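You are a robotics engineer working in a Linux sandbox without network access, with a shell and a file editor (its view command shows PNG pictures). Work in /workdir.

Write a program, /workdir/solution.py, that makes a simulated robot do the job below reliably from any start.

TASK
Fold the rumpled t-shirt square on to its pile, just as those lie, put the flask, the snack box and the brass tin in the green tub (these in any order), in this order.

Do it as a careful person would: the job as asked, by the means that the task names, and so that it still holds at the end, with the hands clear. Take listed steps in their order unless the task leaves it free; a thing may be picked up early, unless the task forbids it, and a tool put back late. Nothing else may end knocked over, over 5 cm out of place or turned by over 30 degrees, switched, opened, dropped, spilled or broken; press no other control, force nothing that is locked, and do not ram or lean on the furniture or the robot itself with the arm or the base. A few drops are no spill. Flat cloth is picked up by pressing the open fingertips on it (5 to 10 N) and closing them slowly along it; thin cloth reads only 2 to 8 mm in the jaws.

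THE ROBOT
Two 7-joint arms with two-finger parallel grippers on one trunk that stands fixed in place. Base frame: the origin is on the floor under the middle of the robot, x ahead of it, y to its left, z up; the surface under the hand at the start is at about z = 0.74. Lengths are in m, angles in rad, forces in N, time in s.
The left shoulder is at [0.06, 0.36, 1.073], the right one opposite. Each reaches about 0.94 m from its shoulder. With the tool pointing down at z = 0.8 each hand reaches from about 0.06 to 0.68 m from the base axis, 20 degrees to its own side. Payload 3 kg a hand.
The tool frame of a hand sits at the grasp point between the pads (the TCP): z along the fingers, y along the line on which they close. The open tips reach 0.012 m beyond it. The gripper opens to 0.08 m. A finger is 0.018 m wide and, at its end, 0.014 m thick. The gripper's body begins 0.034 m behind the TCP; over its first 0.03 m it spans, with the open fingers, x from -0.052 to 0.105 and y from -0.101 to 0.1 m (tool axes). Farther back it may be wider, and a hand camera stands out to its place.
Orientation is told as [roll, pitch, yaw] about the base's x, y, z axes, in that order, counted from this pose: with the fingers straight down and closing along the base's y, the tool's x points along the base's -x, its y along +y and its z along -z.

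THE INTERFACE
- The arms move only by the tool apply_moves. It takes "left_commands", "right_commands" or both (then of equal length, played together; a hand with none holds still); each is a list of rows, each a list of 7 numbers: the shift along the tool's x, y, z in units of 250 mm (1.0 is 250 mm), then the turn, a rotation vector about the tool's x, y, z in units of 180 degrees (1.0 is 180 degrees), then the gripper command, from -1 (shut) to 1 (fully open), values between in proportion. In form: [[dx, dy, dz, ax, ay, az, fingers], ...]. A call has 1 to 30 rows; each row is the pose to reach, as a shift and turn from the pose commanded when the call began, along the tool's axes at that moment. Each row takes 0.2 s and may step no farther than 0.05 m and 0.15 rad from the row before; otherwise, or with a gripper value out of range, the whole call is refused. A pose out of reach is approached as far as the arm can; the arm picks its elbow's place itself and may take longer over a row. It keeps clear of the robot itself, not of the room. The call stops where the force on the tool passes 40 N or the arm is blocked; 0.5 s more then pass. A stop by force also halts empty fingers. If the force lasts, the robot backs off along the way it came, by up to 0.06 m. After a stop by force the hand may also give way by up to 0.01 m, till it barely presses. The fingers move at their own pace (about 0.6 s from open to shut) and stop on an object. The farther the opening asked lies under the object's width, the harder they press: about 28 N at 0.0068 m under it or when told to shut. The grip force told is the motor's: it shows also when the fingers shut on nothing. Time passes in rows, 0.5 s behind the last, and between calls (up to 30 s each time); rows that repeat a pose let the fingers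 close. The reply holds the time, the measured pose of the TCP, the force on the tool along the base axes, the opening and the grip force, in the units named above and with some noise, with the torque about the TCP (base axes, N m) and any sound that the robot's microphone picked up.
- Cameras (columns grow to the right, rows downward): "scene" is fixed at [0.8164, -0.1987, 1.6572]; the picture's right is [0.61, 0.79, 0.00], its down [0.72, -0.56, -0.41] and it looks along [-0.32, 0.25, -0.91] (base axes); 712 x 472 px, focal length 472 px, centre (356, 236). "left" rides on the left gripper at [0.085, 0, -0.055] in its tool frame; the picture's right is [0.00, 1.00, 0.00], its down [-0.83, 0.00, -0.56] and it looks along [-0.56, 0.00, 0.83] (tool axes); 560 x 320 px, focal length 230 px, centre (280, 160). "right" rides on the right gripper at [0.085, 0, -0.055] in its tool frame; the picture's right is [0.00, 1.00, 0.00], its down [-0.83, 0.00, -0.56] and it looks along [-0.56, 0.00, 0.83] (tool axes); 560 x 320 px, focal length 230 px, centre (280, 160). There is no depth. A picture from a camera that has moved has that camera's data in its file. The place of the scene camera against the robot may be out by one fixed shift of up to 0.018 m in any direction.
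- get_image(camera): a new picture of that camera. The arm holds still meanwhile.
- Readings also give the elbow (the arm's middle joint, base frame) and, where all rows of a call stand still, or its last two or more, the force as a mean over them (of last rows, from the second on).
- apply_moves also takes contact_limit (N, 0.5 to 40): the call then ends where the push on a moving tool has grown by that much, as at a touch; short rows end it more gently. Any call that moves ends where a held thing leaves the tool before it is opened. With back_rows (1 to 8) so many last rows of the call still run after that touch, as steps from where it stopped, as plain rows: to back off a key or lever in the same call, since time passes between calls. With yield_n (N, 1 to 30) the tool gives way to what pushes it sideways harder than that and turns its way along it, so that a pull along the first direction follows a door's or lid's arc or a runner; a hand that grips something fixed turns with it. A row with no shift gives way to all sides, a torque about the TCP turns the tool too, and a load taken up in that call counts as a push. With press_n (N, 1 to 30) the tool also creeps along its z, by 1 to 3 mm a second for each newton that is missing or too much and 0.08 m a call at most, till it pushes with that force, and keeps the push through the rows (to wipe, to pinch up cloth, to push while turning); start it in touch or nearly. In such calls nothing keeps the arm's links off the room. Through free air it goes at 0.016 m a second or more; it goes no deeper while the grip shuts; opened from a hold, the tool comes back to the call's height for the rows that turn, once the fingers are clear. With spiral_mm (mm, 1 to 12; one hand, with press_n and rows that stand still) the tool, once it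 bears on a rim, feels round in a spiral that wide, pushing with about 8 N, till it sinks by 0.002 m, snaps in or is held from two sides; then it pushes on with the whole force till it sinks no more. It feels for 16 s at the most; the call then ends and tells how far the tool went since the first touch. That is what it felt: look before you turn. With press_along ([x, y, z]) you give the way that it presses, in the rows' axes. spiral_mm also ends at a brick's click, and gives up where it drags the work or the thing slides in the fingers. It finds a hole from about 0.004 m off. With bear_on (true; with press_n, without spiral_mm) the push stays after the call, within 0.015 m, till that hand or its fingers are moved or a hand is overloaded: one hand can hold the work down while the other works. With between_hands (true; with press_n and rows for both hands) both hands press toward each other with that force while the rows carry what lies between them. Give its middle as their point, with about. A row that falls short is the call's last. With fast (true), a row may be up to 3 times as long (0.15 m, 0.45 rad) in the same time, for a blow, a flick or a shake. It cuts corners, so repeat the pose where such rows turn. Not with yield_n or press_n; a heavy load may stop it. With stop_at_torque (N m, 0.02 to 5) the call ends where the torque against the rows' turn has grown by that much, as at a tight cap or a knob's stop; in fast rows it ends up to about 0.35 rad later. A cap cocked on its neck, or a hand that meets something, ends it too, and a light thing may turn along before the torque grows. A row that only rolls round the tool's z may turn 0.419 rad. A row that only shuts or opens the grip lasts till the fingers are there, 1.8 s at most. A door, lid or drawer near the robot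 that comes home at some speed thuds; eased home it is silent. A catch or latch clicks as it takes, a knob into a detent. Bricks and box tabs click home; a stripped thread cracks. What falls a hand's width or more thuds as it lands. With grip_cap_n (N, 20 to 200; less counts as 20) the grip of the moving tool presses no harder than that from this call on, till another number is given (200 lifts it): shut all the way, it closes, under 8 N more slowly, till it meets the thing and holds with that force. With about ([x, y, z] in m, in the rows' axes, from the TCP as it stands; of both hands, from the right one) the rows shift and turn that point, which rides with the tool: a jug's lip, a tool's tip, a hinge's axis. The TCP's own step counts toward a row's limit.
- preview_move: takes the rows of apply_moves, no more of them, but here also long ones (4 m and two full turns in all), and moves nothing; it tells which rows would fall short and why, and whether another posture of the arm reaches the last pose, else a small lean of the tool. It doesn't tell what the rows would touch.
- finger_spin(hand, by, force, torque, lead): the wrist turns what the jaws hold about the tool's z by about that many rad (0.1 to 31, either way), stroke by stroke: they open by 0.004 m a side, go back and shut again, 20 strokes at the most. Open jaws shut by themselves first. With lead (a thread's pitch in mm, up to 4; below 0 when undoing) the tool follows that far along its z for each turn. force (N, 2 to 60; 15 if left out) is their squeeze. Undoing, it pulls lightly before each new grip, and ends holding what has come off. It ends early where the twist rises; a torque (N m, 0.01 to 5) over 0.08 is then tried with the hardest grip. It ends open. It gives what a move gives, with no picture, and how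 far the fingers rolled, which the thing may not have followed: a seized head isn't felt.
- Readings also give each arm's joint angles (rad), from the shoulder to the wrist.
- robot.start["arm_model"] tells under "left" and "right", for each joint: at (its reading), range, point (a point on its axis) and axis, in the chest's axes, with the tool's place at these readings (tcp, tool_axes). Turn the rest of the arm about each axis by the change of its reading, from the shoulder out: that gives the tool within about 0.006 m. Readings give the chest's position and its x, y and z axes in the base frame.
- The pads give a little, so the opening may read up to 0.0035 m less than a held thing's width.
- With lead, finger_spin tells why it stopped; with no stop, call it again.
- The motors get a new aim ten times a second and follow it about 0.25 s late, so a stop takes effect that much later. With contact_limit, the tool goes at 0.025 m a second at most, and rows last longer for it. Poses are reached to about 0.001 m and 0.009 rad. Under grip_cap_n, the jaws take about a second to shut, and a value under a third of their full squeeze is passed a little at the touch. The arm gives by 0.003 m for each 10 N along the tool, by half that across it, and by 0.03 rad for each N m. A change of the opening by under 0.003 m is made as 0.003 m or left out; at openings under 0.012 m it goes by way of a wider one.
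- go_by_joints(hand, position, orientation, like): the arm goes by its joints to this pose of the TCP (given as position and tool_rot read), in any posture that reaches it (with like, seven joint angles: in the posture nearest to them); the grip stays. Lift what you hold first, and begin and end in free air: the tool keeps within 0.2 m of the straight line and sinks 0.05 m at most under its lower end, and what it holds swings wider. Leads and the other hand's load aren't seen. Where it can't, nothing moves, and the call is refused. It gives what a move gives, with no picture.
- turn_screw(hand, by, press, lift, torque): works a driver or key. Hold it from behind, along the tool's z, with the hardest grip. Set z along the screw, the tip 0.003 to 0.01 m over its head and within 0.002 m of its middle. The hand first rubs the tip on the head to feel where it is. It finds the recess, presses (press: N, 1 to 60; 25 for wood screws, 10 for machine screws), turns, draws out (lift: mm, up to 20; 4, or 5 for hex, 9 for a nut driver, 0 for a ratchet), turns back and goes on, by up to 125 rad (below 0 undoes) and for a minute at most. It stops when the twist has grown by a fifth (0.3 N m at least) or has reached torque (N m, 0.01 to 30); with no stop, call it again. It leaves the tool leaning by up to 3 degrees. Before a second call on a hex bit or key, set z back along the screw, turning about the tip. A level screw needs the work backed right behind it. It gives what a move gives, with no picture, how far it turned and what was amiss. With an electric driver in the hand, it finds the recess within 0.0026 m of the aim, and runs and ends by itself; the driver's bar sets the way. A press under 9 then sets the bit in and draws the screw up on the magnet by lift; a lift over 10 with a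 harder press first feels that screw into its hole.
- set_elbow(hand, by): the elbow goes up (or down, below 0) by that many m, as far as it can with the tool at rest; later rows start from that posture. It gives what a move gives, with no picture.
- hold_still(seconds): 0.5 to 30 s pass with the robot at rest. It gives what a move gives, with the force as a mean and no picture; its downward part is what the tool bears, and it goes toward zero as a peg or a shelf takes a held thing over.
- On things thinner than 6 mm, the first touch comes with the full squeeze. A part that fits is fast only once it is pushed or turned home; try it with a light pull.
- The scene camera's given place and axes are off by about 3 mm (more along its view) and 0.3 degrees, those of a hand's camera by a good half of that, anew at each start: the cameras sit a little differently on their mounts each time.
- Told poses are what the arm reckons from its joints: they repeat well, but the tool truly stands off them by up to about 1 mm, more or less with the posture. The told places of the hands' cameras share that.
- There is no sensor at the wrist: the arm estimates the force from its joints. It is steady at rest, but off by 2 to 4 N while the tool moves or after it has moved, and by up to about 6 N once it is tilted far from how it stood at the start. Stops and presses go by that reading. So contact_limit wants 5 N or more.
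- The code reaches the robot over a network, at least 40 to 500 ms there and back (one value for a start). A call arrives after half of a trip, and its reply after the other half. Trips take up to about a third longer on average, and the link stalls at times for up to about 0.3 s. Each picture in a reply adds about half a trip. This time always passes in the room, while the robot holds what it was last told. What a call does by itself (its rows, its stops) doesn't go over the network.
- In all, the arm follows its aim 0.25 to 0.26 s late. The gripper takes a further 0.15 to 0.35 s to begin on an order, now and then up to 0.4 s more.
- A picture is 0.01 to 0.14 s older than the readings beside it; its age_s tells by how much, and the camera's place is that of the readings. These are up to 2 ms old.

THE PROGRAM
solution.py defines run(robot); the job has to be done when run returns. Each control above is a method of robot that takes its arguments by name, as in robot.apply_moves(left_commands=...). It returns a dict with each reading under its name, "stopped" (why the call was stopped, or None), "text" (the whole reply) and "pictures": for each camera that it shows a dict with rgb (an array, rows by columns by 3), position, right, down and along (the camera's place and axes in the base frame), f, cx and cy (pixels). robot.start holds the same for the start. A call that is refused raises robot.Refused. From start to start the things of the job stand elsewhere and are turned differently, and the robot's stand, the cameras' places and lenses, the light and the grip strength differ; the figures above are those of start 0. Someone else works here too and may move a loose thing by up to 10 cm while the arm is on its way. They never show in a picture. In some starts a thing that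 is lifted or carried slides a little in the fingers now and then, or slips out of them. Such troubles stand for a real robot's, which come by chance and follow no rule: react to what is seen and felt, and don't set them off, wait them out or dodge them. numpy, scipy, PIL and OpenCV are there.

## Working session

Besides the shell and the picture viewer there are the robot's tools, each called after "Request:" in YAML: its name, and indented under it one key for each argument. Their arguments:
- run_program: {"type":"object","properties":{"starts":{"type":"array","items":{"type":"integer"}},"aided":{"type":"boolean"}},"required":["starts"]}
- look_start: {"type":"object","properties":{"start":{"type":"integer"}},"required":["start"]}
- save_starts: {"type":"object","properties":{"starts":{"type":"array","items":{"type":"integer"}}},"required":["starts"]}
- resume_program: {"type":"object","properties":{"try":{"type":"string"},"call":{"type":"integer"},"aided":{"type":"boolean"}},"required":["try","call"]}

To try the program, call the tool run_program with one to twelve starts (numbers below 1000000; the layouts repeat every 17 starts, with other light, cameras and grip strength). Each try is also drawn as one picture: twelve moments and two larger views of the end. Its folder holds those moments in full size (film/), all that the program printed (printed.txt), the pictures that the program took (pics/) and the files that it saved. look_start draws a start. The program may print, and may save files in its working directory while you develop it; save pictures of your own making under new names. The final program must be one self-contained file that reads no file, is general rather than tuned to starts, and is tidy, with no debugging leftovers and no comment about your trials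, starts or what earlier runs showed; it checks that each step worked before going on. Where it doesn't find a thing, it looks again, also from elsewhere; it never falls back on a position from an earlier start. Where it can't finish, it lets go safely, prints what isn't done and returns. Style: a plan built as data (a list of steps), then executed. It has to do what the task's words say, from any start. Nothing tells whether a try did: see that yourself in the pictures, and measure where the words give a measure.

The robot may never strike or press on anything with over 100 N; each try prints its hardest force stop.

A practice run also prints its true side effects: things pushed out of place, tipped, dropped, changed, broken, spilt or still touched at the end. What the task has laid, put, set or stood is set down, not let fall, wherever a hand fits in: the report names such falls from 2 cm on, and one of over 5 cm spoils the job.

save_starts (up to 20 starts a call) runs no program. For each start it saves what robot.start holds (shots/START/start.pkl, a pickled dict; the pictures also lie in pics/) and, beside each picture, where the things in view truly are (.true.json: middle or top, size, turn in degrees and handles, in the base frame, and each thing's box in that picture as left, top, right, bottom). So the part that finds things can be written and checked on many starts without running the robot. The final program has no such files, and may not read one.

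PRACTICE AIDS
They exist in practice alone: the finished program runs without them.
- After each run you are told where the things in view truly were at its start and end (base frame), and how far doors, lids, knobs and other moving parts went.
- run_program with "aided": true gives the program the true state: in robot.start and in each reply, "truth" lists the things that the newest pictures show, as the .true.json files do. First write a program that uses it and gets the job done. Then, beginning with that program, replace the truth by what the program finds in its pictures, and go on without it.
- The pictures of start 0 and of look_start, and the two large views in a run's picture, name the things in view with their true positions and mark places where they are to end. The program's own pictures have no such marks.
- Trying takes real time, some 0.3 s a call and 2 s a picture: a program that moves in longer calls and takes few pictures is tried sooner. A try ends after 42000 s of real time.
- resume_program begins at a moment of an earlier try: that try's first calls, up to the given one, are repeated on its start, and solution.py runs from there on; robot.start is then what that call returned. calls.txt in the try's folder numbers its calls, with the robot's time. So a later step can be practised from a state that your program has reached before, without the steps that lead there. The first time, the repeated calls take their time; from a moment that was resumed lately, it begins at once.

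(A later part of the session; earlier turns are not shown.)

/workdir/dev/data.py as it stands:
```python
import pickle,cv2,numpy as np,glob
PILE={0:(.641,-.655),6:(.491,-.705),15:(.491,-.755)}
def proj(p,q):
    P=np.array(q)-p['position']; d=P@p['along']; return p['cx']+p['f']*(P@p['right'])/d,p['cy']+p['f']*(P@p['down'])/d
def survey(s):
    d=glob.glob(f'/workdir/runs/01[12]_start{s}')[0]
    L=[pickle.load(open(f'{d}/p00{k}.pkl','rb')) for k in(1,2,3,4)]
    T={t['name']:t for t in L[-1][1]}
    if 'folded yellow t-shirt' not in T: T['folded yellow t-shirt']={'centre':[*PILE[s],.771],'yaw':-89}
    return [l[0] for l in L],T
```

```bash
cd /workdir/runs; for s in 142 144 152; do echo "=== $s"; awk '/## STEP fold_onto_pile/{f=1} f{print; n++} /## TROUBLE/&&f{exit}' 024_start$s/log.txt | tail -n 15| cut -c1-260; done; ls 024_start137
```

```text
=== 142
225 t=555.9/4676 go_home<begin 7 |l 0.500 0.340 1.030 F1 -2 -0.2 w80.0 g0
226 t=561.4/4690 take_posture<enter 24 |l 0.500 0.339 1.030 F0 -0 0.1 w80.0 g0
227 t=564.1/4696 enter<begin 9 |l 0.335 0.112 1.155 F-1 -0 0.1 w80.0 g0
228 PIC p039 left look_down<look<_l
229 t=566.7/4702 look_down<look 7 |l 0.616 0.112 1.155 F-0 -1 0.1 w80.0 g0
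230 PIC p040 left look_down<look<_l
## look down=True (0.672 0.057 0.742) (0.370 0.018 0.742) (0.352 0.122 0.741) (0.699 0.116 0.741) (0.529 0.009 0.745) 0.774
  # fit ('DBL', [0.529, 0.017], np.float64(1.59), np.float64(0.956), 'area 0.073')
  choice 0.0 {'left': [-3.14, 0.43, 0.0]}
231 t=569.8/4710 go_home<begin 8 |l 0.500 0.340 1.030 F1 -1 -0.4 w80.0 g0
232 t=571.1/4713 take_posture<enter J |l 0.500 0.340 1.030 F0 -1 -0.4 w80.0 g0
233 t=574.2/4719 enter<begin 8 |l 0.474 0.048 0.957 F0 -0 0.0 w80.0 g0
234 PIC p041 left look_down<face_up<fold_onto_pile
  # collar 0.070 [0.535, 0.017]
## TROUBLE the shirt was not laid on the pile
=== 144
236 t=528.0/4532 go_home<begin 8 |l 0.500 0.340 1.030 F-1 1 -1.0 w79.9 g0
237 t=530.5/4541 take_posture<enter J |l 0.500 0.341 1.030 F-1 -1 0.4 w79.9 g0
238 t=535.8/4555 take_posture<enter J |r 0.500 -0.340 1.030 F-0 -1 1.1 w79.6 g0
239 t=539.2/4564 enter<begin 14 |l 0.612 0.205 0.827 F-1 -1 1.0 w56.0 g0 |r 0.608 0.056 0.828 F-2 -2 1.9 w55.4 g0
240 t=540.9/4614 pinch<g 5 |l 0.613 0.206 0.758 F-2 -2 1.6 w56.0 g0 |r 0.608 0.056 0.759 F-1 -2 1.9 w55.4 g0
241 t=541.7/4658 pinch<g 1 |l 0.613 0.206 0.757 F-1 -1 4.9 w56.0 g0 |r 0.608 0.056 0.758 F-1 -2 7.0 w55.4 g0
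242 t=542.5/4696 pinch<g 1 |l 0.613 0.206 0.757 F-3 -0 8.6 w56.0 g0 |r 0.608 0.056 0.758 F-2 -2 7.9 w55.4 g0
243 t=544.9/4798 pinch<g 1 |l 0.613 0.205 0.757 F-2 1 8.2 w5.0 g24 |r 0.609 0.056 0.758 F-1 -2 8.9 w5.9 g30
  # pinch True
244 t=550.8/5141 lift<handle 26 |l 0.306 -0.019 1.145 F-1 1 0.5 w4.9 g24 |r 0.462 -0.007 1.146 F2 -4 0.6 w5.6 g29
245 t=556.1/5384 lay<g 30 |l 0.328 -0.306 0.872 F-1 2 -2.3 w4.9 g23 |r 0.486 -0.315 0.866 F-2 -2 -0.2 w5.6 g28 !! ['left hand out of reach, approached as far as the arm can: row 17 (row 17: the arm would me']
246 t=557.5/5449 let_go<lay 1 |l 0.328 -0.306 0.873 F-2 1 -1.5 w49.7 g0 |r 0.486 -0.314 0.866 F-0 -3 0.5 w50.2 g0
247 t=559.2/5458 let_go<lay 2 |l 0.328 -0.307 0.952 F-3 -1 -0.8 w49.7 g0 |r 0.486 -0.314 0.946 F-1 -4 -0.8 w50.2 g0
  # lay False
## TROUBLE the shirt was not laid on the pile
=== 152
217 t=495.1/4066 go_home<begin 7 |l 0.500 0.340 1.030 F-1 0 0.3 w80.0 g0
218 t=500.6/4082 take_posture<enter 24 |l 0.499 0.339 1.030 F0 -0 1.1 w80.0 g0
219 t=503.2/4088 enter<begin 9 |l 0.362 0.112 1.155 F0 -1 3.0 w80.0 g0
220 PIC p039 left look_down<look<_l
221 t=505.8/4096 look_down<look 7 |l 0.641 0.112 1.155 F-1 -1 0.6 w80.0 g0
222 PIC p040 left look_down<look<_l
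## look down=True (0.676 0.038 0.748) (0.395 0.001 0.744) (0.359 0.137 0.741) (0.723 0.107 0.741) (0.527 0.009 0.747) 0.772
  # fit ('DBL', [0.537, 0.012], np.float64(1.58), np.float64(0.936), 'area 0.076')
  choice 0.0 {'left': [-3.14, 0.43, 0.0]}
223 t=509.0/4107 go_home<begin 8 |l 0.499 0.340 1.030 F-0 -0 1.0 w80.0 g0
224 t=510.3/4110 take_posture<enter J |l 0.500 0.340 1.030 F0 -1 0.4 w80.0 g0
225 t=512.8/4116 enter<begin 8 |l 0.482 0.041 0.958 F1 -2 2.2 w80.0 g0
226 PIC p041 left look_down<face_up<fold_onto_pile
  # collar 0.073 [0.534, 0.018]
## TROUBLE the shirt was not laid on the pile
calls.txt
film.png
log.txt
p001.pkl
p002.pkl
p003.pkl
p004.pkl
p005.pkl
p006.pkl
p007.pkl
p008.pkl
p009.pkl
p010.pkl
p011.pkl
p012.pkl
p013.pkl
p014.pkl
p015.pkl
p016.pkl
p017.pkl
p018.pkl
p019.pkl
p020.pkl
p021.pkl
p022.pkl
p023.pkl
p024.pkl
p025.pkl
p026.pkl
p027.pkl
p028.pkl
p029.pkl
p030.pkl
p031.pkl
p032.pkl
p033.pkl
p034.pkl
p035.pkl
p036.pkl
p037.pkl
p038.pkl
p039.pkl
p040.pkl
p041.pkl
p042.pkl
p043.pkl
p044.pkl
p045.pkl
p046.pkl
p047.pkl
p048.pkl
p049.pkl
p050.pkl
p051.pkl
p052.pkl
p053.pkl
p054.pkl
p055.pkl
p056.pkl
p057.pkl
p058.pkl
p059.pkl
p060.pkl
p061.pkl
p062.pkl
p063.pkl
p064.pkl
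p065.pkl
p066.pkl
p067.pkl
p068.pkl
p069.pkl
p070.pkl
p071.pkl
p072.pkl
p073.pkl
p074.pkl
p075.pkl
p076.pkl
p077.pkl
p078.pkl
p079.pkl
p080.pkl
p081.pkl
p082.pkl
p083.pkl
p084.pkl
p085.pkl
p086.pkl
p087.pkl
p088.pkl
p089.pkl
p090.pkl
p091.pkl
p092.pkl
printed.txt
readings.pk
solution.py
```

```bash
cd /workdir; cat dev/fake.py dev/k_z.py dev/k_all.py dev/both.sh
```

```text
import pickle,numpy as np,sys
sys.path.insert(0,'/workdir/dev')
from sol import *
class Fake:
    class Refused(Exception): pass
    def __init__(s,n=0): s.start=pickle.load(open(f'/workdir/shots/{n}/start.pkl','rb'))
from kin import *
import kin,io,contextlib
for n in map(int,sys.argv[1:]):
    r=Kin(n); rig=Rig(r); bench=Bench(rig); sh=Shirt(rig,bench)
    with contextlib.redirect_stdout(io.StringIO()): bench.survey(); sh.find(); bench.clear_room(); rig.go_home()
    near=bench.low[0]; p0=bench.things['pile']; out=[]
    def see(c):
        r.cloth=c; bench.shirt=Box(np.vstack(c).mean(0),0,(.4,.4))
    def best(cands,sk=(0.,)):
        for c,g,l in cands:
            ch=_pl(sh.cloth,g,l,sk); out.append('%.1f%s'%(ch.cost,'' if not ch.legs else 'LR'[int(ch.legs['left'][3][-1][0]<ch.legs['right'][3][-1][0])]+'+-'[int(np.sin(l.forward)<0)]))
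        return None,None
    _pl=kin._pl; sh.cloth.best=best
    for y in(-.13,-.08):
        out.append('| y%.2f'%y)
        for sg in(1,-1):
            p=p0._replace(centre=np.array([bench.pile_stand()[0],y])); bench.note('pile',p); r.th['pile']=r.th['pile']._replace(centre=p.centre)
            see(doubled([max(.56,near+.2),y+.25-sg*CREASE/2],sg*QUARTER)); out.append(' sg%d'%sg)
            with contextlib.redirect_stdout(io.StringIO()):
                try: sh.fold_onto_pile()
                except Trouble as e: pass
    print(n,'near %.2f'%near,' '.join(out),flush=True)
from kin import *
import kin,io,contextlib
for n in map(int,sys.argv[1:]):
    r=Kin(n); t=time.time(); rig=Rig(r); bench=Bench(rig); sh=Shirt(rig,bench); o=io.StringIO()
    with contextlib.redirect_stdout(o):
      try:
        bench.survey(); sh.find(); bench.clear_room(); o.truncate(0); o.seek(0); near=bench.low[0]; t0=r.t
        sh.look(); sh.hang_and_spread(); e=max(.41,near+.045)-.02
        def see(c): r.cloth=c; bench.shirt=Box(np.vstack(c).mean(0),0,(.4,.4)); sh.look()
        see([np.array([[e,.22],[e+.28,.1],[e+.17,-.1],[e+.22,-.22],[e,-.24]])]); print(sh.spread_by_hem(np.array([[e,.22],[e+.28,.1]])))
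        see([np.array([[e,.14],[e+.32,.14],[e+.32,-.17],[e,-.17]])]); print(sh.spread_by_hem(np.array([[e+.32,.14],[e+.32,-.17]])))
        H=[[HALF_WIDTH, LENGTH], [-HALF_WIDTH, LENGTH]]
        for neck,h in(([e+.41,-.02],np.pi),([max(.76,near+.42)-.39,-.02],0)):
            see(flat(neck,h)); L=sh.sight.fit(FLAT)[0]; print('| flip',sh.spread_by_hem(L.place(H),True)); see(flat(neck,h)); print(sh.double(L))
        bench.shirt=Box(np.array([.58,.12]),0,(.5,.22)); r.cloth=[]; bench.fetch_pile(); p=bench.things['pile']
        for sg in(1,-1):
            bench.note('pile',p); see(doubled([max(.56,near+.2),PILE_STAND[1]+.25-sg*CREASE/2],sg*QUARTER)); print('|')
            try: sh.fold_onto_pile()
            except Trouble as e: print('TROUBLE')
        print('| off'); sh.take_off_pile()
        r.cloth=[]; bench.shirt=None; bench.note('pile',p,TABLE+.001); bench.put_pile_back()
      except Trouble as e: print('TROUBLE',e)
    print(n,'near %.2f'%near,' '.join(o.getvalue().replace('spread_by_','').replace('fold_onto_','').replace('True','').replace('hang_and_spread','hang').replace('slide_pile','P').split()),'t=%.0f cpu %.0f'%(r.t-t0,time.time()-t))
#!/bin/bash
cd /workdir; cat src/[0-9]*.py > dev/sol.py; cd dev; export OMP_NUM_THREADS=1 OPENBLAS_NUM_THREADS=1
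(timeout 570 python3 -u $1 0 1 2 3 4 5 6 7 8 > /tmp/a.txt 2>&1 & timeout 570 python3 -u $1 9 10 11 12 13 14 15 16 > /tmp/b.txt 2>&1; wait); cat /tmp/a.txt /tmp/b.txt | cut -c1-${2:-330}
```

```bash
cd /workdir/runs; for s in 136 137 138 140 142 144 145 146 148 149 151 152; do echo "=== $s"; grep -h '!!' 024_start$s/log.txt | cut -c1-250;  awk '/## STEP fold_onto_pile/{f=1} f&&/choice/{print} /## STEP (check_fold|take_off)/{exit}' 024_start$s/log.txt | tail -n 1;  awk '/## STEP fetch_pile/{f=1} f&&/# see/{l=$0} /## STEP fold_onto/{print l; exit}' 024_start$s/log.txt; done; grep -n "would me" -r 024_start144/calls.txt | head
```

```text
=== 136
63 t=131.3/334 carry<bring 1 |r 0.511 -0.785 0.766 F0 -1 0.0 w52.8 g22 !! ['stopped in row 1 (right hand): the force on the tool changed by as much as was asked; the ']
83 t=174.7/443 carry<bring 1 |l 0.660 0.339 0.769 F-0 1 0.3 w54.0 g22 !! ['stopped in row 1 (left hand): the force on the tool changed by as much as was asked; the c']
132 t=293.0/2482 lay<g 6 |l 0.484 0.323 0.913 F-0 -1 -1.7 w19.6 g0 |r 0.478 -0.332 0.891 F-0 0 -1.1 w20.4 g0 !! ['right hand out of reach, approached as far as the arm can: row 4 (row 4: joint 5, 6 at its']
133 t=294.0/2484 go_home<begin 4 |l 0.485 0.323 0.942 F-0 0 -0.6 w19.6 g0 |r 0.477 -0.332 0.894 F0 0 -0.1 w20.4 g0 !! ['right hand out of reach, approached as far as the arm can: row 1 (row 1: joint 5, 6 at its']
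137 t=298.7/2494 go_home<begin 4 |r 0.476 -0.391 0.895 F1 -1 -1.1 w20.4 g0 !! ['right hand out of reach, approached as far as the arm can: row 1 (row 1: joint 5, 6 at its']
379 t=902.4/9889 carry<bring 1 |r 0.740 -0.029 0.853 F-0 -1 -1.9 w48.8 g22 !! ['stopped in row 1 (right hand): the force on the tool changed by as much as was asked; the ']
  choice 8.6 {'left': [-1.64, -0.0, -0.0], 'right': [-1.64, 0.04, 0.55]}
  # see ('pile', [0.556, -0.112], np.float64(-0.1))
=== 137
41 t=71.9/171 carry<bring 1 |l 0.480 0.391 0.848 F-2 0 -0.6 w49.4 g25 !! ['stopped in row 1 (left hand): the force on the tool changed by as much as was asked; the c']
60 t=111.6/271 carry<bring 1 |l 0.645 0.390 0.766 F1 -0 0.7 w53.0 g21 !! ['stopped in row 1 (left hand): the force on the tool changed by as much as was asked; the c']
383 t=803.6/8905 carry<bring 1 |l 0.465 -0.285 0.766 F1 3 3.5 w53.0 g20 !! ['stopped in row 1 (left hand): the force on the tool changed by as much as was asked; the c']
428 t=904.1/9236 carry<bring 1 |l 0.465 -0.285 0.768 F-2 0 0.8 w53.8 g25 !! ['stopped in row 1 (left hand): the force on the tool changed by as much as was asked; the c']
448 t=945.7/9366 carry<bring 1 |r 0.466 -0.285 0.767 F1 -2 0.4 w53.6 g25 !! ['stopped in row 1 (right hand): the force on the tool changed by as much as was asked; the ']
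467 t=979.7/9475 carry<bring 1 |r 0.466 -0.285 0.768 F-0 -2 1.0 w53.8 g25 !! ['stopped in row 1 (right hand): the force on the tool changed by as much as was asked; the ']
508 t=1062.5/9689 carry<bring 1 |l 0.465 -0.285 0.768 F1 -0 3.0 w54.1 g25 !! ['stopped in row 1 (left hand): the force on the tool changed by as much as was asked; the c']
529 t=1112.2/9816 carry<bring 1 |l 0.465 -0.286 0.768 F-0 2 1.5 w53.8 g24 !! ['stopped in row 1 (left hand): the force on the tool changed by as much as was asked; the c']
550 t=1162.2/9918 carry<bring 1 |r 0.465 -0.285 0.768 F-0 -2 0.5 w53.8 g25 !! ['stopped in row 1 (right hand): the force on the tool changed by as much as was asked; the ']
570 t=1200.6/10009 carry<bring 1 |r 0.465 -0.285 0.768 F0 -3 0.0 w53.8 g25 !! ['stopped in row 1 (right hand): the force on the tool changed by as much as was asked; the ']
595 t=1256.4/10145 carry<bring 1 |r 0.869 -0.323 0.853 F-0 -1 -3.4 w49.4 g25 !! ['stopped in row 1 (right hand): the force on the tool changed by as much as was asked; the ']
  choice 0.0 {'left': [0.0, -0.43, -0.0]}
  # see ('pile', [0.564, -0.124], np.float64(0.03))
=== 138
82 t=176.0/415 carry<bring 3 |r 0.322 -0.109 0.791 F2 0 -0.2 w79.5 g0 !! ['stopped in row 3 (right hand): the force on the tool passed its limit at 40 N (the reading']
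97 t=204.1/481 carry<bring 3 |r 0.324 -0.055 0.775 F1 0 0.5 w79.5 g0 !! ['stopped in row 3 (right hand): the force on the tool changed by as much as was asked; the ']
108 t=227.5/535 carry<bring 3 |r 0.327 -0.056 0.776 F-0 1 2.5 w79.5 g0 !! ['stopped in row 3 (right hand): the force on the tool changed by as much as was asked; the ']
119 t=251.2/596 carry<bring 3 |r 0.325 -0.056 0.775 F1 0 -0.2 w79.5 g0 !! ['stopped in row 3 (right hand): the force on the tool changed by as much as was asked; the ']
130 t=274.8/646 carry<bring 3 |r 0.325 -0.056 0.775 F0 -0 5.7 w79.5 g0 !! ['stopped in row 3 (right hand): the force on the tool changed by as much as was asked; the ']
141 t=296.6/699 carry<bring 3 |r 0.325 -0.056 0.775 F2 1 -0.5 w79.5 g0 !! ['stopped in row 3 (right hand): the force on the tool changed by as much as was asked; the ']
152 t=318.6/754 carry<bring 3 |r 0.324 -0.055 0.775 F2 -2 0.0 w79.5 g0 !! ['stopped in row 3 (right hand): the force on the tool changed by as much as was asked; the ']
163 t=342.2/833 carry<bring 3 |r 0.326 -0.056 0.775 F2 1 -0.1 w79.5 g0 !! ['stopped in row 3 (right hand): the force on the tool changed by as much as was asked; the ']
379 t=901.7/8581 slide_pile<put_pile_back 26 |l 0.466 -0.134 0.775 F1 -1 1.7 w79.5 g1 !! ['stopped in row 10 (left hand): the force on the tool passed its limit at 40 N (the reading']
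430 t=1019.3/9766 carry<bring 1 |r 0.535 0.035 0.793 F2 -0 1.3 w3.5 g43 !! ['stopped in row 1 (right hand): the force on the tool changed by as much as was asked; the ']
454 t=1078.1/9906 carry<bring 1 |r 0.486 -0.007 0.771 F1 -1 -0.1 w53.1 g17 !! ['stopped in row 1 (right hand): the force on the tool changed by as much as was asked; the ']
480 t=1146.1/10083 carry<bring 1 |r 0.519 -0.092 0.773 F2 0 1.6 w53.9 g43 !! ['stopped in row 1 (right hand): the force on the tool changed by as much as was asked; the ']
504 t=1200.6/10210 carry<bring 1 |r 0.568 -0.032 0.853 F0 -1 -1.2 w48.7 g43 !! ['stopped in row 1 (right hand): the force on the tool changed by as much as was asked; the ']
  choice 4.6 {'left': [-1.56, 0.0, -0.0], 'right': [1.58, -0.0, 0.15]}
  # see ('pile', [0.462, -0.127], np.float64(0.1))
=== 140
41 t=70.8/167 carry<bring 1 |l 0.511 0.425 0.848 F-1 0 -1.8 w48.6 g38 !! ['stopped in row 1 (left hand): the force on the tool changed by as much as was asked; the c']
61 t=111.3/271 carry<bring 1 |r 0.510 -0.835 0.766 F-0 -3 0.7 w53.0 g19 !! ['stopped in row 1 (right hand): the force on the tool changed by as much as was asked; the ']
101 t=238.6/607 carry<bring 1 |l 0.630 0.095 0.768 F1 1 0.8 w53.0 g38 !! ['stopped in row 1 (left hand): the force on the tool changed by as much as was asked; the c']
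151 t=351.4/2540 lay<g 6 |l 0.485 0.320 0.912 F1 -0 -0.4 w19.7 g0 |r 0.478 -0.330 0.891 F0 -2 1.0 w19.7 g0 !! ['right hand out of reach, approached as far as the arm can: row 4 (row 4: joint 5, 6 at its']
152 t=352.4/2542 go_home<begin 4 |l 0.484 0.319 0.941 F1 1 -1.2 w19.7 g0 |r 0.477 -0.330 0.894 F0 -2 1.7 w19.7 g0 !! ['right hand out of reach, approached as far as the arm can: row 1 (row 1: joint 5, 6 at its']
156 t=356.4/2552 go_home<begin 4 |r 0.475 -0.389 0.898 F2 -3 1.0 w19.7 g0 !! ['right hand out of reach, approached as far as the arm can: row 1 (row 1: joint 5, 6 at its']
392 t=877.8/8892 carry<bring 1 |r 0.511 0.245 0.767 F-0 -3 1.8 w53.0 g19 !! ['stopped in row 1 (right hand): the force on the tool changed by as much as was asked; the ']
437 t=963.5/9170 carry<bring 1 |r 0.510 0.245 0.768 F2 -1 0.9 w53.0 g38 !! ['stopped in row 1 (right hand): the force on the tool changed by as much as was asked; the ']
480 t=1044.3/9416 carry<bring 1 |l 0.768 0.441 0.857 F0 0 -2.1 w48.6 g37 !! ['stopped in row 1 (left hand): the force on the tool changed by as much as was asked; the c']
  choice 0.0 {'left': [0.0, -0.43, -0.0]}
  # see ('pile', [0.555, -0.11], np.float64(-0.1))
=== 142
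251 t=606.4/4841 pinch<g 1 |r 0.525 -0.130 0.789 F2 -0 5.0 w72.4 g0 !! ['stopped in row 1 (right hand): the force on the tool passed its limit at 57 N (the reading']
253 t=608.8/4858 pinch<g 1 |r 0.525 -0.130 0.789 F0 -1 4.6 w0.0 g0 !! ['stopped in row 1 (right hand): the force on the tool passed its limit at 49 N (the reading']
415 t=1030.0/9293 carry<bring 1 |r 0.365 0.250 0.768 F1 -0 -0.8 w54.0 g24 !! ['stopped in row 1 (right hand): the force on the tool changed by as much as was asked; the ']
490 t=1216.8/9802 carry<bring 3 |r 0.365 0.251 0.796 F0 0 3.7 w0.0 g4 !! ['stopped in row 3 (right hand): the held thing left the tool; the commanded pose is now the']
511 t=1265.5/9900 carry<bring 1 |r 0.365 0.251 0.768 F2 -1 0.3 w53.0 g24 !! ['stopped in row 1 (right hand): the force on the tool changed by as much as was asked; the ']
534 t=1321.1/10026 carry<bring 20 |r 0.792 -0.597 0.911 F2 0 0.8 w0.0 g18 !! ['stopped in row 6 (right hand): the held thing left the tool; the commanded pose is now the']
  choice 0.0 {'left': [-3.14, 0.43, 0.0]}
  # see ('pile', [0.526, -0.13], np.float64(0.1))
=== 144
62 t=121.1/306 carry<bring 1 |r 0.264 -0.890 0.766 F2 -3 1.0 w52.9 g19 !! ['stopped in row 1 (right hand): the force on the tool changed by as much as was asked; the ']
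82 t=173.1/440 carry<bring 1 |r 0.640 -0.845 0.768 F-0 0 1.1 w52.9 g37 !! ['stopped in row 1 (right hand): the force on the tool changed by as much as was asked; the ']
101 t=215.6/564 carry<bring 1 |r 0.746 -0.359 0.768 F1 -1 0.7 w4.0 g38 !! ['stopped in row 1 (right hand): the force on the tool changed by as much as was asked; the ']
245 t=556.1/5384 lay<g 30 |l 0.328 -0.306 0.872 F-1 2 -2.3 w4.9 g23 |r 0.486 -0.315 0.866 F-2 -2 -0.2 w5.6 g28 !! ['left hand out of reach, approached as far as the arm can: row 17 (row 17: the arm would me']
363 t=817.4/10408 carry<bring 1 |r 0.707 -0.418 0.771 F-2 -1 0.7 w52.9 g19 !! ['stopped in row 1 (right hand): the force on the tool changed by as much as was asked; the ']
409 t=907.1/10587 carry<bring 1 |r 0.793 -0.404 0.853 F0 -2 -0.5 w48.8 g38 !! ['stopped in row 1 (right hand): the force on the tool changed by as much as was asked; the ']
  choice 4.6 {'left': [-1.59, -0.0, -0.0], 'right': [1.55, 0.0, 0.15]}
  # see ('pile', [0.417, -0.128], np.float64(0.08))
=== 145
62 t=137.4/341 carry<bring 1 |r 0.310 -1.035 0.766 F-1 1 0.0 w52.9 g21 !! ['stopped in row 1 (right hand): the force on the tool changed by as much as was asked; the ']
82 t=193.9/481 carry<bring 1 |r 0.310 -0.585 0.769 F0 -0 -0.1 w52.9 g21 !! ['stopped in row 1 (right hand): the force on the tool changed by as much as was asked; the ']
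238 t=631.1/8979 carry<bring 1 |r 0.336 0.090 0.774 F-0 -0 0.4 w4.0 g21 !! ['stopped in row 1 (right hand): the force on the tool changed by as much as was asked; the ']
262 t=698.3/9371 carry<bring 1 |r 0.389 0.047 0.777 F-0 0 1.4 w52.9 g21 !! ['stopped in row 1 (right hand): the force on the tool changed by as much as was asked; the ']
286 t=754.3/9638 carry<bring 1 |r 0.464 0.098 0.777 F-1 0 -0.7 w53.6 g20 !! ['stopped in row 1 (right hand): the force on the tool changed by as much as was asked; the ']
311 t=817.8/9832 carry<bring 1 |r 0.391 0.131 0.857 F1 -1 -2.0 w49.7 g21 !! ['stopped in row 1 (right hand): the force on the tool changed by as much as was asked; the ']
=== 146
43 t=89.2/215 carry<bring 1 |r 0.765 -0.670 0.848 F1 -1 -0.5 w49.2 g34 !! ['stopped in row 1 (right hand): the force on the tool changed by as much as was asked; the ']
122 t=325.4/890 carry<bring 1 |r 0.549 0.086 0.768 F1 -1 1.0 w4.0 g34 !! ['stopped in row 1 (right hand): the force on the tool changed by as much as was asked; the ']
146 t=388.5/1100 carry<bring 1 |r 0.593 0.035 0.771 F1 -1 0.8 w53.0 g21 !! ['stopped in row 1 (right hand): the force on the tool changed by as much as was asked; the ']
178 t=473.3/1367 carry<bring 1 |r 0.632 -0.040 0.853 F0 -1 -1.4 w49.2 g34 !! ['stopped in row 1 (right hand): the force on the tool changed by as much as was asked; the ']
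=== 148
62 t=122.3/319 carry<bring 1 |r 0.480 -0.990 0.766 F-1 -2 1.4 w52.9 g18 !! ['stopped in row 1 (right hand): the force on the tool changed by as much as was asked; the ']
78 t=160.2/414 carry<bring 3 |r 0.380 -0.154 0.796 F-4 -3 -0.5 w79.9 g0 !! ['stopped in row 3 (right hand): the force on the tool changed by as much as was asked; the ']
116 t=260.4/685 carry<bring 1 |r 0.795 -0.354 0.768 F-0 -4 1.5 w4.1 g29 !! ['stopped in row 1 (right hand): the force on the tool changed by as much as was asked; the ']
275 t=669.9/7665 slide_pile<put_pile_back 26 |l 0.461 -0.080 0.766 F0 1 0.6 w79.9 g0 !! ['stopped in row 5 (left hand): the force on the tool passed its limit at 40 N (the readings']
355 t=866.6/9250 carry<bring 1 |r 0.435 0.219 0.771 F-2 -2 1.9 w52.9 g17 !! ['stopped in row 1 (right hand): the force on the tool changed by as much as was asked; the ']
408 t=996.5/9646 carry<bring 1 |r 0.493 0.158 0.854 F-1 -3 -1.2 w48.8 g29 !! ['stopped in row 1 (right hand): the force on the tool changed by as much as was asked; the ']
  choice 4.8 {'left': [-1.58, -0.0, -0.0], 'right': [1.56, 0.0, 0.15]}
  # see ('pile', [0.462, -0.128], np.float64(0.11))
=== 149
42 t=67.8/167 carry<bring 1 |r 0.745 -0.685 0.848 F0 1 -3.0 w48.8 g28 !! ['stopped in row 1 (right hand): the force on the tool changed by as much as was asked; the ']
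81 t=162.1/398 carry<bring 1 |l 0.700 0.380 0.768 F1 -0 4.0 w54.0 g27 !! ['stopped in row 1 (left hand): the force on the tool changed by as much as was asked; the c']
305 t=701.8/9530 slide_pile<put_pile_back 26 |l 0.469 -0.119 0.766 F-0 0 1.0 w79.9 g0 !! ['stopped in row 9 (left hand): the force on the tool passed its limit at 40 N (the readings']
409 t=938.0/10494 carry<bring 1 |l 0.558 0.213 0.773 F1 0 1.0 w54.0 g27 !! ['stopped in row 1 (left hand): the force on the tool changed by as much as was asked; the c']
434 t=993.6/10599 carry<bring 1 |r 0.499 0.267 0.854 F-1 -0 -2.3 w48.8 g27 !! ['stopped in row 1 (right hand): the force on the tool changed by as much as was asked; the ']
  choice 4.4 {'left': [-1.55, 0.0, -0.0], 'right': [1.59, -0.0, 0.15]}
  # see ('pile', [0.469, -0.126], np.float64(0.07))
=== 151
42 t=82.6/199 carry<bring 1 |r 0.745 -0.680 0.848 F0 3 -1.5 w49.2 g41 !! ['stopped in row 1 (right hand): the force on the tool changed by as much as was asked; the ']
62 t=132.8/332 carry<bring 1 |r 0.310 -0.965 0.766 F3 2 1.1 w53.0 g21 !! ['stopped in row 1 (right hand): the force on the tool changed by as much as was asked; the ']
82 t=186.5/467 carry<bring 1 |r 0.310 -0.590 0.768 F1 2 0.7 w53.0 g40 !! ['stopped in row 1 (right hand): the force on the tool changed by as much as was asked; the ']
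257 t=634.4/6507 slide_pile<put_pile_back 26 |l 0.466 -0.106 0.767 F0 1 0.1 w79.6 g0 !! ['stopped in row 7 (left hand): the force on the tool passed its limit at 40 N (the readings']
332 t=815.4/8212 carry<bring 1 |r 0.606 -0.140 0.770 F0 2 0.1 w53.0 g20 !! ['stopped in row 1 (right hand): the force on the tool changed by as much as was asked; the ']
  choice 4.0 {'left': [-1.57, -0.0, -0.0], 'right': [1.57, 0.0, 0.15]}
  # see ('pile', [0.467, -0.128], np.float64(0.08))
=== 152
41 t=71.0/164 carry<bring 1 |l 0.461 0.424 0.848 F-0 -2 -0.7 w48.5 g35 !! ['stopped in row 1 (left hand): the force on the tool changed by as much as was asked; the c']
60 t=107.8/253 carry<bring 1 |l 0.656 0.425 0.766 F-0 -2 2.4 w53.0 g18 !! ['stopped in row 1 (left hand): the force on the tool changed by as much as was asked; the c']
97 t=201.7/486 carry<bring 1 |r 0.799 -0.460 0.769 F1 0 0.9 w4.0 g35 !! ['stopped in row 1 (right hand): the force on the tool changed by as much as was asked; the ']
244 t=546.8/4252 pinch<g 1 |r 0.567 -0.128 0.789 F-0 -0 5.1 w72.0 g0 !! ['stopped in row 1 (right hand): the force on the tool passed its limit at 60 N (the reading']
430 t=944.8/10768 carry<bring 1 |l 0.415 -0.310 0.766 F1 -1 1.5 w53.0 g17 !! ['stopped in row 1 (left hand): the force on the tool changed by as much as was asked; the c']
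472 t=1039.5/10978 carry<bring 1 |l 0.414 -0.310 0.766 F0 0 3.0 w53.0 g18 !! ['stopped in row 1 (left hand): the force on the tool changed by as much as was asked; the c']
514 t=1133.2/11184 carry<bring 1 |l 0.415 -0.309 0.766 F-0 -1 1.5 w53.0 g18 !! ['stopped in row 1 (left hand): the force on the tool changed by as much as was asked; the c']
535 t=1181.4/11288 carry<bring 1 |l 0.415 -0.310 0.766 F-0 -3 3.9 w53.0 g18 !! ['stopped in row 1 (left hand): the force on the tool changed by as much as was asked; the c']
555 t=1227.2/11389 carry<bring 1 |r 0.412 -0.310 0.766 F2 0 0.8 w53.0 g18 !! ['stopped in row 1 (right hand): the force on the tool changed by as much as was asked; the ']
578 t=1276.4/11493 carry<bring 1 |l 0.415 0.245 0.768 F0 -2 1.6 w54.0 g35 !! ['stopped in row 1 (left hand): the force on the tool changed by as much as was asked; the c']
629 t=1369.2/11665 carry<bring 1 |l 0.535 0.230 0.848 F-1 -1 -1.6 w49.0 g34 !! ['stopped in row 1 (left hand): the force on the tool changed by as much as was asked; the c']
648 t=1408.2/11737 carry<bring 30 |r 0.667 -0.027 0.949 F1 1 0.6 w0.0 g10 !! ['heard: thud', 'stopped in row 17 (right hand): the held thing left the tool; the commanded pose is now th']
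  choice 0.0 {'left': [-3.14, 0.43, 0.0]}
  # see ('pile', [0.567, -0.128], np.float64(0.1))
```

```bash
cd /workdir; cat dev/kin.py dev/k_v.py; cat dev/pv.py dev/st.py
```

```text
"""kinematic stand-in for the robot, to catch errors offline"""
import pickle,numpy as np,sys,cv2,time
sys.path.insert(0,'/workdir/dev')
import sol
from sol import *
from data import survey
RGB={'tub':(30,110,40),'flask':(30,60,170),'snack box':(190,60,40),'brass tin':(190,140,30),'pile':(190,140,20)}
class Kin:
    class Refused(Exception): pass
    def __init__(s,n):
        s.start=pickle.load(open(f'/workdir/shots/{n}/start.pkl','rb')); s.t=0
        T=survey(n)[1]; c=lambda k:np.array(T[k]['centre'][:2]); h=lambda k:np.radians(T[k]['yaw'])+QUARTER
        s.th={k:Box(c(m),h(m),KINDS[k].patch) for k,m in {'tub':'green tub','flask':'flask','snack box':'snack box','brass tin':'brass tin','pile':'folded yellow t-shirt'}.items()}
        p=s.th['pile'].centre; s.low=np.array([p[0]-.245,p[1]+1.055-1.4]); s.high=s.low+[.72,1.4]
        hc=c('yellow t-shirt'); s.cloth=[hc+np.array([[.1,.07],[0,.11],[-.1,.06],[-.16,-.02],[-.08,-.05],[.03,-.11],[.1,-.08]])]
        s.arms={k:Arm(s.start['arm_model'][k],np.array(s.start['chest position'])) for k in HANDS}
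        s.q={k:np.array(s.start[k+'_joint angles']) for k in HANDS}; s.w={k:.08 for k in HANDS}; s.held={k:None for k in HANDS}; s.script=[]
        s.pose={k:(np.array(s.start[k+'_position']),Rotation.from_euler('xyz',s.start[k+'_tool_rot']).as_matrix()@FINGERS_DOWN) for k in HANDS}
    def reply(s):
        r={'stopped':None,'text':'','time':s.t}
        for k in HANDS:
            p,R=s.pose[k]; r[k+'_position']=list(p); r[k+'_tool_rot']=list(Rotation.from_matrix(R@FINGERS_DOWN).as_euler('xyz')); r[k+'_width']=s.w[k]; r[k+'_joint angles']=list(s.q[k]); r[k+'_wrist_force']=[0,0,max(0,.757-p[2])*3300]
        return r
    def apply_moves(s,**kw):
        for k in HANDS:
            rows=kw.get(k+'_commands')
            if not rows: continue
            p0,R0=s.pose[k]; assert len(rows)<=30
            for r in np.array(rows):
                p=p0+R0@r[:3]*.25; R=R0@Rotation.from_rotvec(r[3:6]*np.pi).as_matrix(); pp,PR=s.pose[k]
                assert length(p-pp)<=.05 and Rotation.from_matrix(PR.T@R).magnitude()<=.15,(length(p-pp),Rotation.from_matrix(PR.T@R).magnitude())
                s.pose[k]=(p,R); q,miss=s.arms[k].follow(s.q[k][None],way_of(p,R,np.zeros(7))[None],3); s.q[k]=q[0]
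                if miss[0]>.004: print('  MISS',k,p.round(3),miss.round(3))
                w=(r[6]+1)*.04; h=s.held[k]
                if h in s.th:
                    a=wrap(bearing(R[:2,1])-bearing(PR[:2,1])); b=s.th[h]; s.th[h]=Box(p[:2]+spun(b.centre-pp[:2],a),b.heading+a,b.sides)
                if w<.001 and not h:
                    s.held[k]='cloth'; s.w[k]=.006
                    for n in SMALL_THINGS+('tub',):
                        if (abs(s.th[n].gap(p[:2]))<.012 if n=='tub' else length(s.th[n].centre-p[:2])<.012): s.held[k]=n; s.w[k]=GRASPS[n].width; break
                elif w>.001:
                    s.w[k]=w; s.held[k]=None
                    if h=='cloth' and 'cloth' not in s.held.values() and s.script: s.cloth=s.script.pop(0)
                b=s.th['pile']
                if w>.07 and p[2]<.775 and b.gap(p[:2])<.012 and b.gap(p[:2])<b.gap(pp[:2]): s.th['pile']=b._replace(centre=b.centre+p[:2]-pp[:2])
        s.t+=.5+.2*len(kw.get('left_commands') or kw.get('right_commands')); return s.reply()
    def go_by_joints(s,hand,position,orientation,like):
        s.q[hand]=np.array(like); s.pose[hand]=(np.array(position),Rotation.from_euler('xyz',orientation).as_matrix()@FINGERS_DOWN); s.t+=5; return s.reply()
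    def get_image(s,camera):
        p,R=s.pose[camera]; pic=dict(position=p+R@CAMERA_ON_TOOL,right=R@[0,1,0],down=R@[-.8285,0,-.56],along=R@[-.56,0,.8285],f=230,cx=280,cy=160)
        im=np.full((320,560,3),(120,110,100),np.uint8)
        def poly(xy,z,col,z2=None):
            P=np.stack(in_picture(pic,xy,z),1)
            if z2: P=cv2.convexHull(np.vstack([P,np.stack(in_picture(pic,xy,z2),1)]).astype(np.float32))[:,0]
            if np.abs(P).max()<5000: cv2.fillPoly(im,[np.int32(P*16)],col,shift=4)
        v,u=np.indices((320,560)); xy=on_plane(pic,np.c_[u.ravel(),v.ravel()],TABLE); im[((xy>s.low)&(xy<s.high)).all(1).reshape(320,560)]=(80,110,135)
        for c in s.cloth:
            if len(c)>2: poly(c,TABLE+.003,(190,140,20))
        for n in('pile','tub')+SMALL_THINGS[::-1]:
            K=KINDS[n]; b=s.th[n]; xy=b.rim() if n not in('flask','brass tin') else b.centre+unit(np.arange(16)*np.pi/8).T*K.patch[0]/2
            poly(xy,TABLE+K.height,RGB[n],TABLE+K.height-K.coloured)
        pic['rgb']=im; return {'pictures':{camera:pic}}
SHAPE=both_halves([[0,0],[.048,-.01],[.13,.028],[.25,.085],[.197,.175],[.157,.16],[.156,.41]])
def flat(neck,h): return [Lie(np.array(neck),h).place(SHAPE)]
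def doubled(neck,h): L=Lie(np.array(neck),h); return [L.place(np.minimum(SHAPE,[9,CREASE])),L.place(DOUBLED)]
sol.hanging_sleeve=lambda p,top: (top-[.03*np.sin(top[0]*999),-.03,.44],0)
sol.find_collar=lambda p,lie,z,search=0:(.04+.001*np.cos(lie.heading+np.pi),lie.neck)
_b=Rig.enter
def b(self,c):
    import inspect; n=[f.function for f in inspect.stack()[1:7] if f.function not in('begin','lift','handle','hh','spread_by')]
    if n[0]!='look_down' or c.cost>3: print('   ',n[0],'%.1f'%c.cost,{h[0]:l[1][-1][:6].round(2).tolist() for h,l in c.legs.items()} if VERB and n[0]!='look_down' else '')
    _b(self,c)
Rig.enter=b; VERB=False
def explain(rig,c):
    paths={}
    for h,l in c.legs.items():
        w=np.vstack(l); paths[h]=np.concatenate([rig.raised(h,w[0])[::-1],w,rig.raised(h,w[-1])])
    d=subdivided(paths,.06,.3); tr={}; print('  cost %.1f'%c.cost)
    for h in HANDS:
        arm=rig.arms[h]
        if h not in d: tr[h]=arm.balls(arm.posture(rig.waiting(h,c.postures[h])[None],0))[0]; continue
        q=c.postures[h][None]; rows=[]; T=[]
        for k,w in enumerate(d[h]):
            cost,t=arm.rehearse(q,w[None,None],list(rig.obstacles.values()),rig.wall); q0=q; q,m=arm.follow(q,w[None]); T.append(t[0,0]); rows.append((cost[0],k,w,q[0],m[0],np.abs(q-q0).max()))
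        tr[h]=np.array(T); c0,k,w,q,m,j=max(rows,key=lambda r:r[0]); mg=np.minimum(q-arm.low,arm.high-q)
        print('   ',h,'%.1f at %d/%d'%(c0,k,len(rows)),w[:6].round(2),'miss %.0f margin j%d %.2f elbow %.2f jump %.2f'%(m*1000,mg.argmin()+1,mg.min(),q[3],j),'pinch',c.legs[h][1][-1][:6].round(2))
    g=length(tr['left'][:,:,None]-tr['right'][:,None])-BALL_RADII-BALL_RADII[:,None]; print('    gap %.3f'%g.min(),np.unravel_index(g.argmin(),g.shape))
_pl=Cloth.plan
def pl(s,*a):
    c=_pl(s,*a)
    if VERB and c.cost>VERB: explain(s.rig,c)
    return c
Cloth.plan=pl
_h=Cloth.handle
def hh(s,c,*a):
    print('[%s]'%','.join('%.2f/%.2f'%tuple(c.legs[h][3][-1][:2]) for h in c.legs))
    return _h(s,c,*a)
Cloth.handle=hh
from kin import *
import kin,io,contextlib
n=int(sys.argv[1]); what=sys.argv[2]
r=Kin(n); rig=Rig(r); bench=Bench(rig); sh=Shirt(rig,bench)
with contextlib.redirect_stdout(io.StringIO()): bench.survey(); sh.find(); bench.clear_room()
print('L',n,{k:b.centre.round(2).tolist() for k,b in bench.things.items()}); near=bench.low[0]; e=max(.41,near+.045)-.02
def see(c): r.cloth=c; bench.shirt=Box(np.vstack(c).mean(0),0,(.4,.4)); sh.look()
_c=Rig.choose; ON=[0]
def ch(s,o,*a):
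    c=_c(s,o,*a)
    if ON[0] and c.cost>1.5 and len(list(c.legs.values())[0][0])!=1 or ON[0] and len(list(c.legs.values())[0])>3 and c.cost>1.5: explain(s,c)
    return c
Rig.choose=ch; H=[[HALF_WIDTH, LENGTH], [-HALF_WIDTH, LENGTH]]; ON[0]=1
if 'h' in what: sh.look(); sh.hang_and_spread()
if 'e' in what: see([np.array([[e,.22],[e+.28,.1],[e+.17,-.1],[e+.22,-.22],[e,-.24]])]); print(sh.spread_by_hem(np.array([[e,.22],[e+.28,.1]])))
if 'f' in what: see(flat([e+.41,-.02],np.pi)); L=sh.sight.fit(FLAT)[0]; print('| flip',sh.spread_by_hem(L.place(H),True))
if 'p' in what:
    ON[0]=0; bench.shirt=Box(np.array([.58,.12]),0,(.5,.22)); r.cloth=[]; bench.fetch_pile(); p=bench.things['pile']; ON[0]=1
    for sg in(1,-1):
        bench.note('pile',p); see(doubled([max(.56,near+.2),PILE_STAND[1]+.25-sg*CREASE/2],sg*QUARTER)); print('|',sg)
        try: sh.fold_onto_pile()
        except Trouble as e: print('TROUBLE')
import sys,pickle,cv2,numpy as np
# pv.py scale cols run idx[:x0,y0,x1,y1] ...   raw pictures -> view/a.png
sc,cols=float(sys.argv[1]),int(sys.argv[2]); ims=[]; crop=None
for a in sys.argv[3:]:
    if '_start' in a: run=a; continue
    if a.startswith('c'): crop=list(map(int,a[1:].split(','))) if len(a)>1 else None; continue
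    im=pickle.load(open(f'/workdir/runs/{run}/p{int(a):03d}.pkl','rb'))[0]['rgb'][:,:,::-1]
    if crop: im=im[crop[1]:crop[3],crop[0]:crop[2]]
    im=np.clip(im*min(2,110/max(1,im.mean())),0,255).astype(np.uint8)
    im=cv2.resize(im,None,fx=sc,fy=sc,interpolation=cv2.INTER_CUBIC if sc>1 else cv2.INTER_AREA); cv2.putText(im,run.replace('_start','s')+' '+a,(3,12),0,.4,(0,0,255)); ims.append(im)
H=max(i.shape[0] for i in ims);W=max(i.shape[1] for i in ims); o=np.zeros(((len(ims)+cols-1)//cols*H,cols*W,3),np.uint8)
for k,i in enumerate(ims): o[k//cols*H:k//cols*H+i.shape[0],k%cols*W:k%cols*W+i.shape[1]]=i
cv2.imwrite('/workdir/view/a.png',o)
"""st.py cols cell RUN[:idx] ... : ortho views of every Shirt.look, with true corners (1,2 hem; A,B sleeves; N neck)"""
import sys,re,pickle; sys.path.insert(0,'/workdir/dev')
from sol import *
def looks(run):
    out=[]; cur=[]
    for l in open(f'/workdir/runs/{run}/log.txt'):
        m=re.search(r'PIC (p\d+) \w+ (\S+)',l)
        if m and ('<look<' in m[2] or 'search' in m[2]): cur.append(m[1])
        if l.startswith('## look'): out.append(cur); cur=[]
    return [[pickle.load(open(f'/workdir/runs/{run}/{p}.pkl','rb')) for p in c] for c in out if c]
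def shirt(L): return [t for t in L[-1][1] if t['name']=='yellow t-shirt'][0]
def tile(L,tag,cell,R=.29,marks=True):
    t=shirt(L); pics=[l[0] for l in L]; c=np.array(t['centre'][:2]); c=Sight(pics,c-.33,c+.33,[]).extent().centre
    m=Map(pics,c-R,c+R,cell); im=np.stack([m.layer(lambda p:p['rgb'][...,k]) for k in(2,1,0)],-1)
    y=m.coloured('yellow'); im=np.ascontiguousarray(np.clip(im*205/np.percentile(im[y][:,2],90),0,255).astype(np.uint8)[::-1,::-1])
    P=lambda q:tuple((np.array(m.shape)-m.cells(q[:2]))[::-1].astype(int).tolist())
    if marks:
      for n,q in zip('12BAN',t['own_corners']+[t['neck']]): cv2.circle(im,P(q),2,(0,0,255),-1); cv2.putText(im,n,P(q),0,.4,(255,255,255))
    cv2.putText(im,tag,(2,11),0,.4,(255,255,255)); n=int(2*R/cell)-1; return im[:n,:n],P
def montage(ims,cols):
    while len(ims)%cols: ims.append(ims[0]*0)
    cv2.imwrite('/workdir/view/a.png',np.vstack([np.hstack(ims[i:i+cols]) for i in range(0,len(ims),cols)]))
def sets(args):
    for a in args:
        d,_,sel=a.partition(':'); LL=looks(d)
        for i in ([int(c,36) for c in sel] or range(1,len(LL))): yield f"{d.replace('_start','s')}#{i}",LL[i]
if __name__=='__main__':
    montage([tile(L,tag,float(sys.argv[2]))[0] for tag,L in sets(sys.argv[3:])],int(sys.argv[1]))
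```

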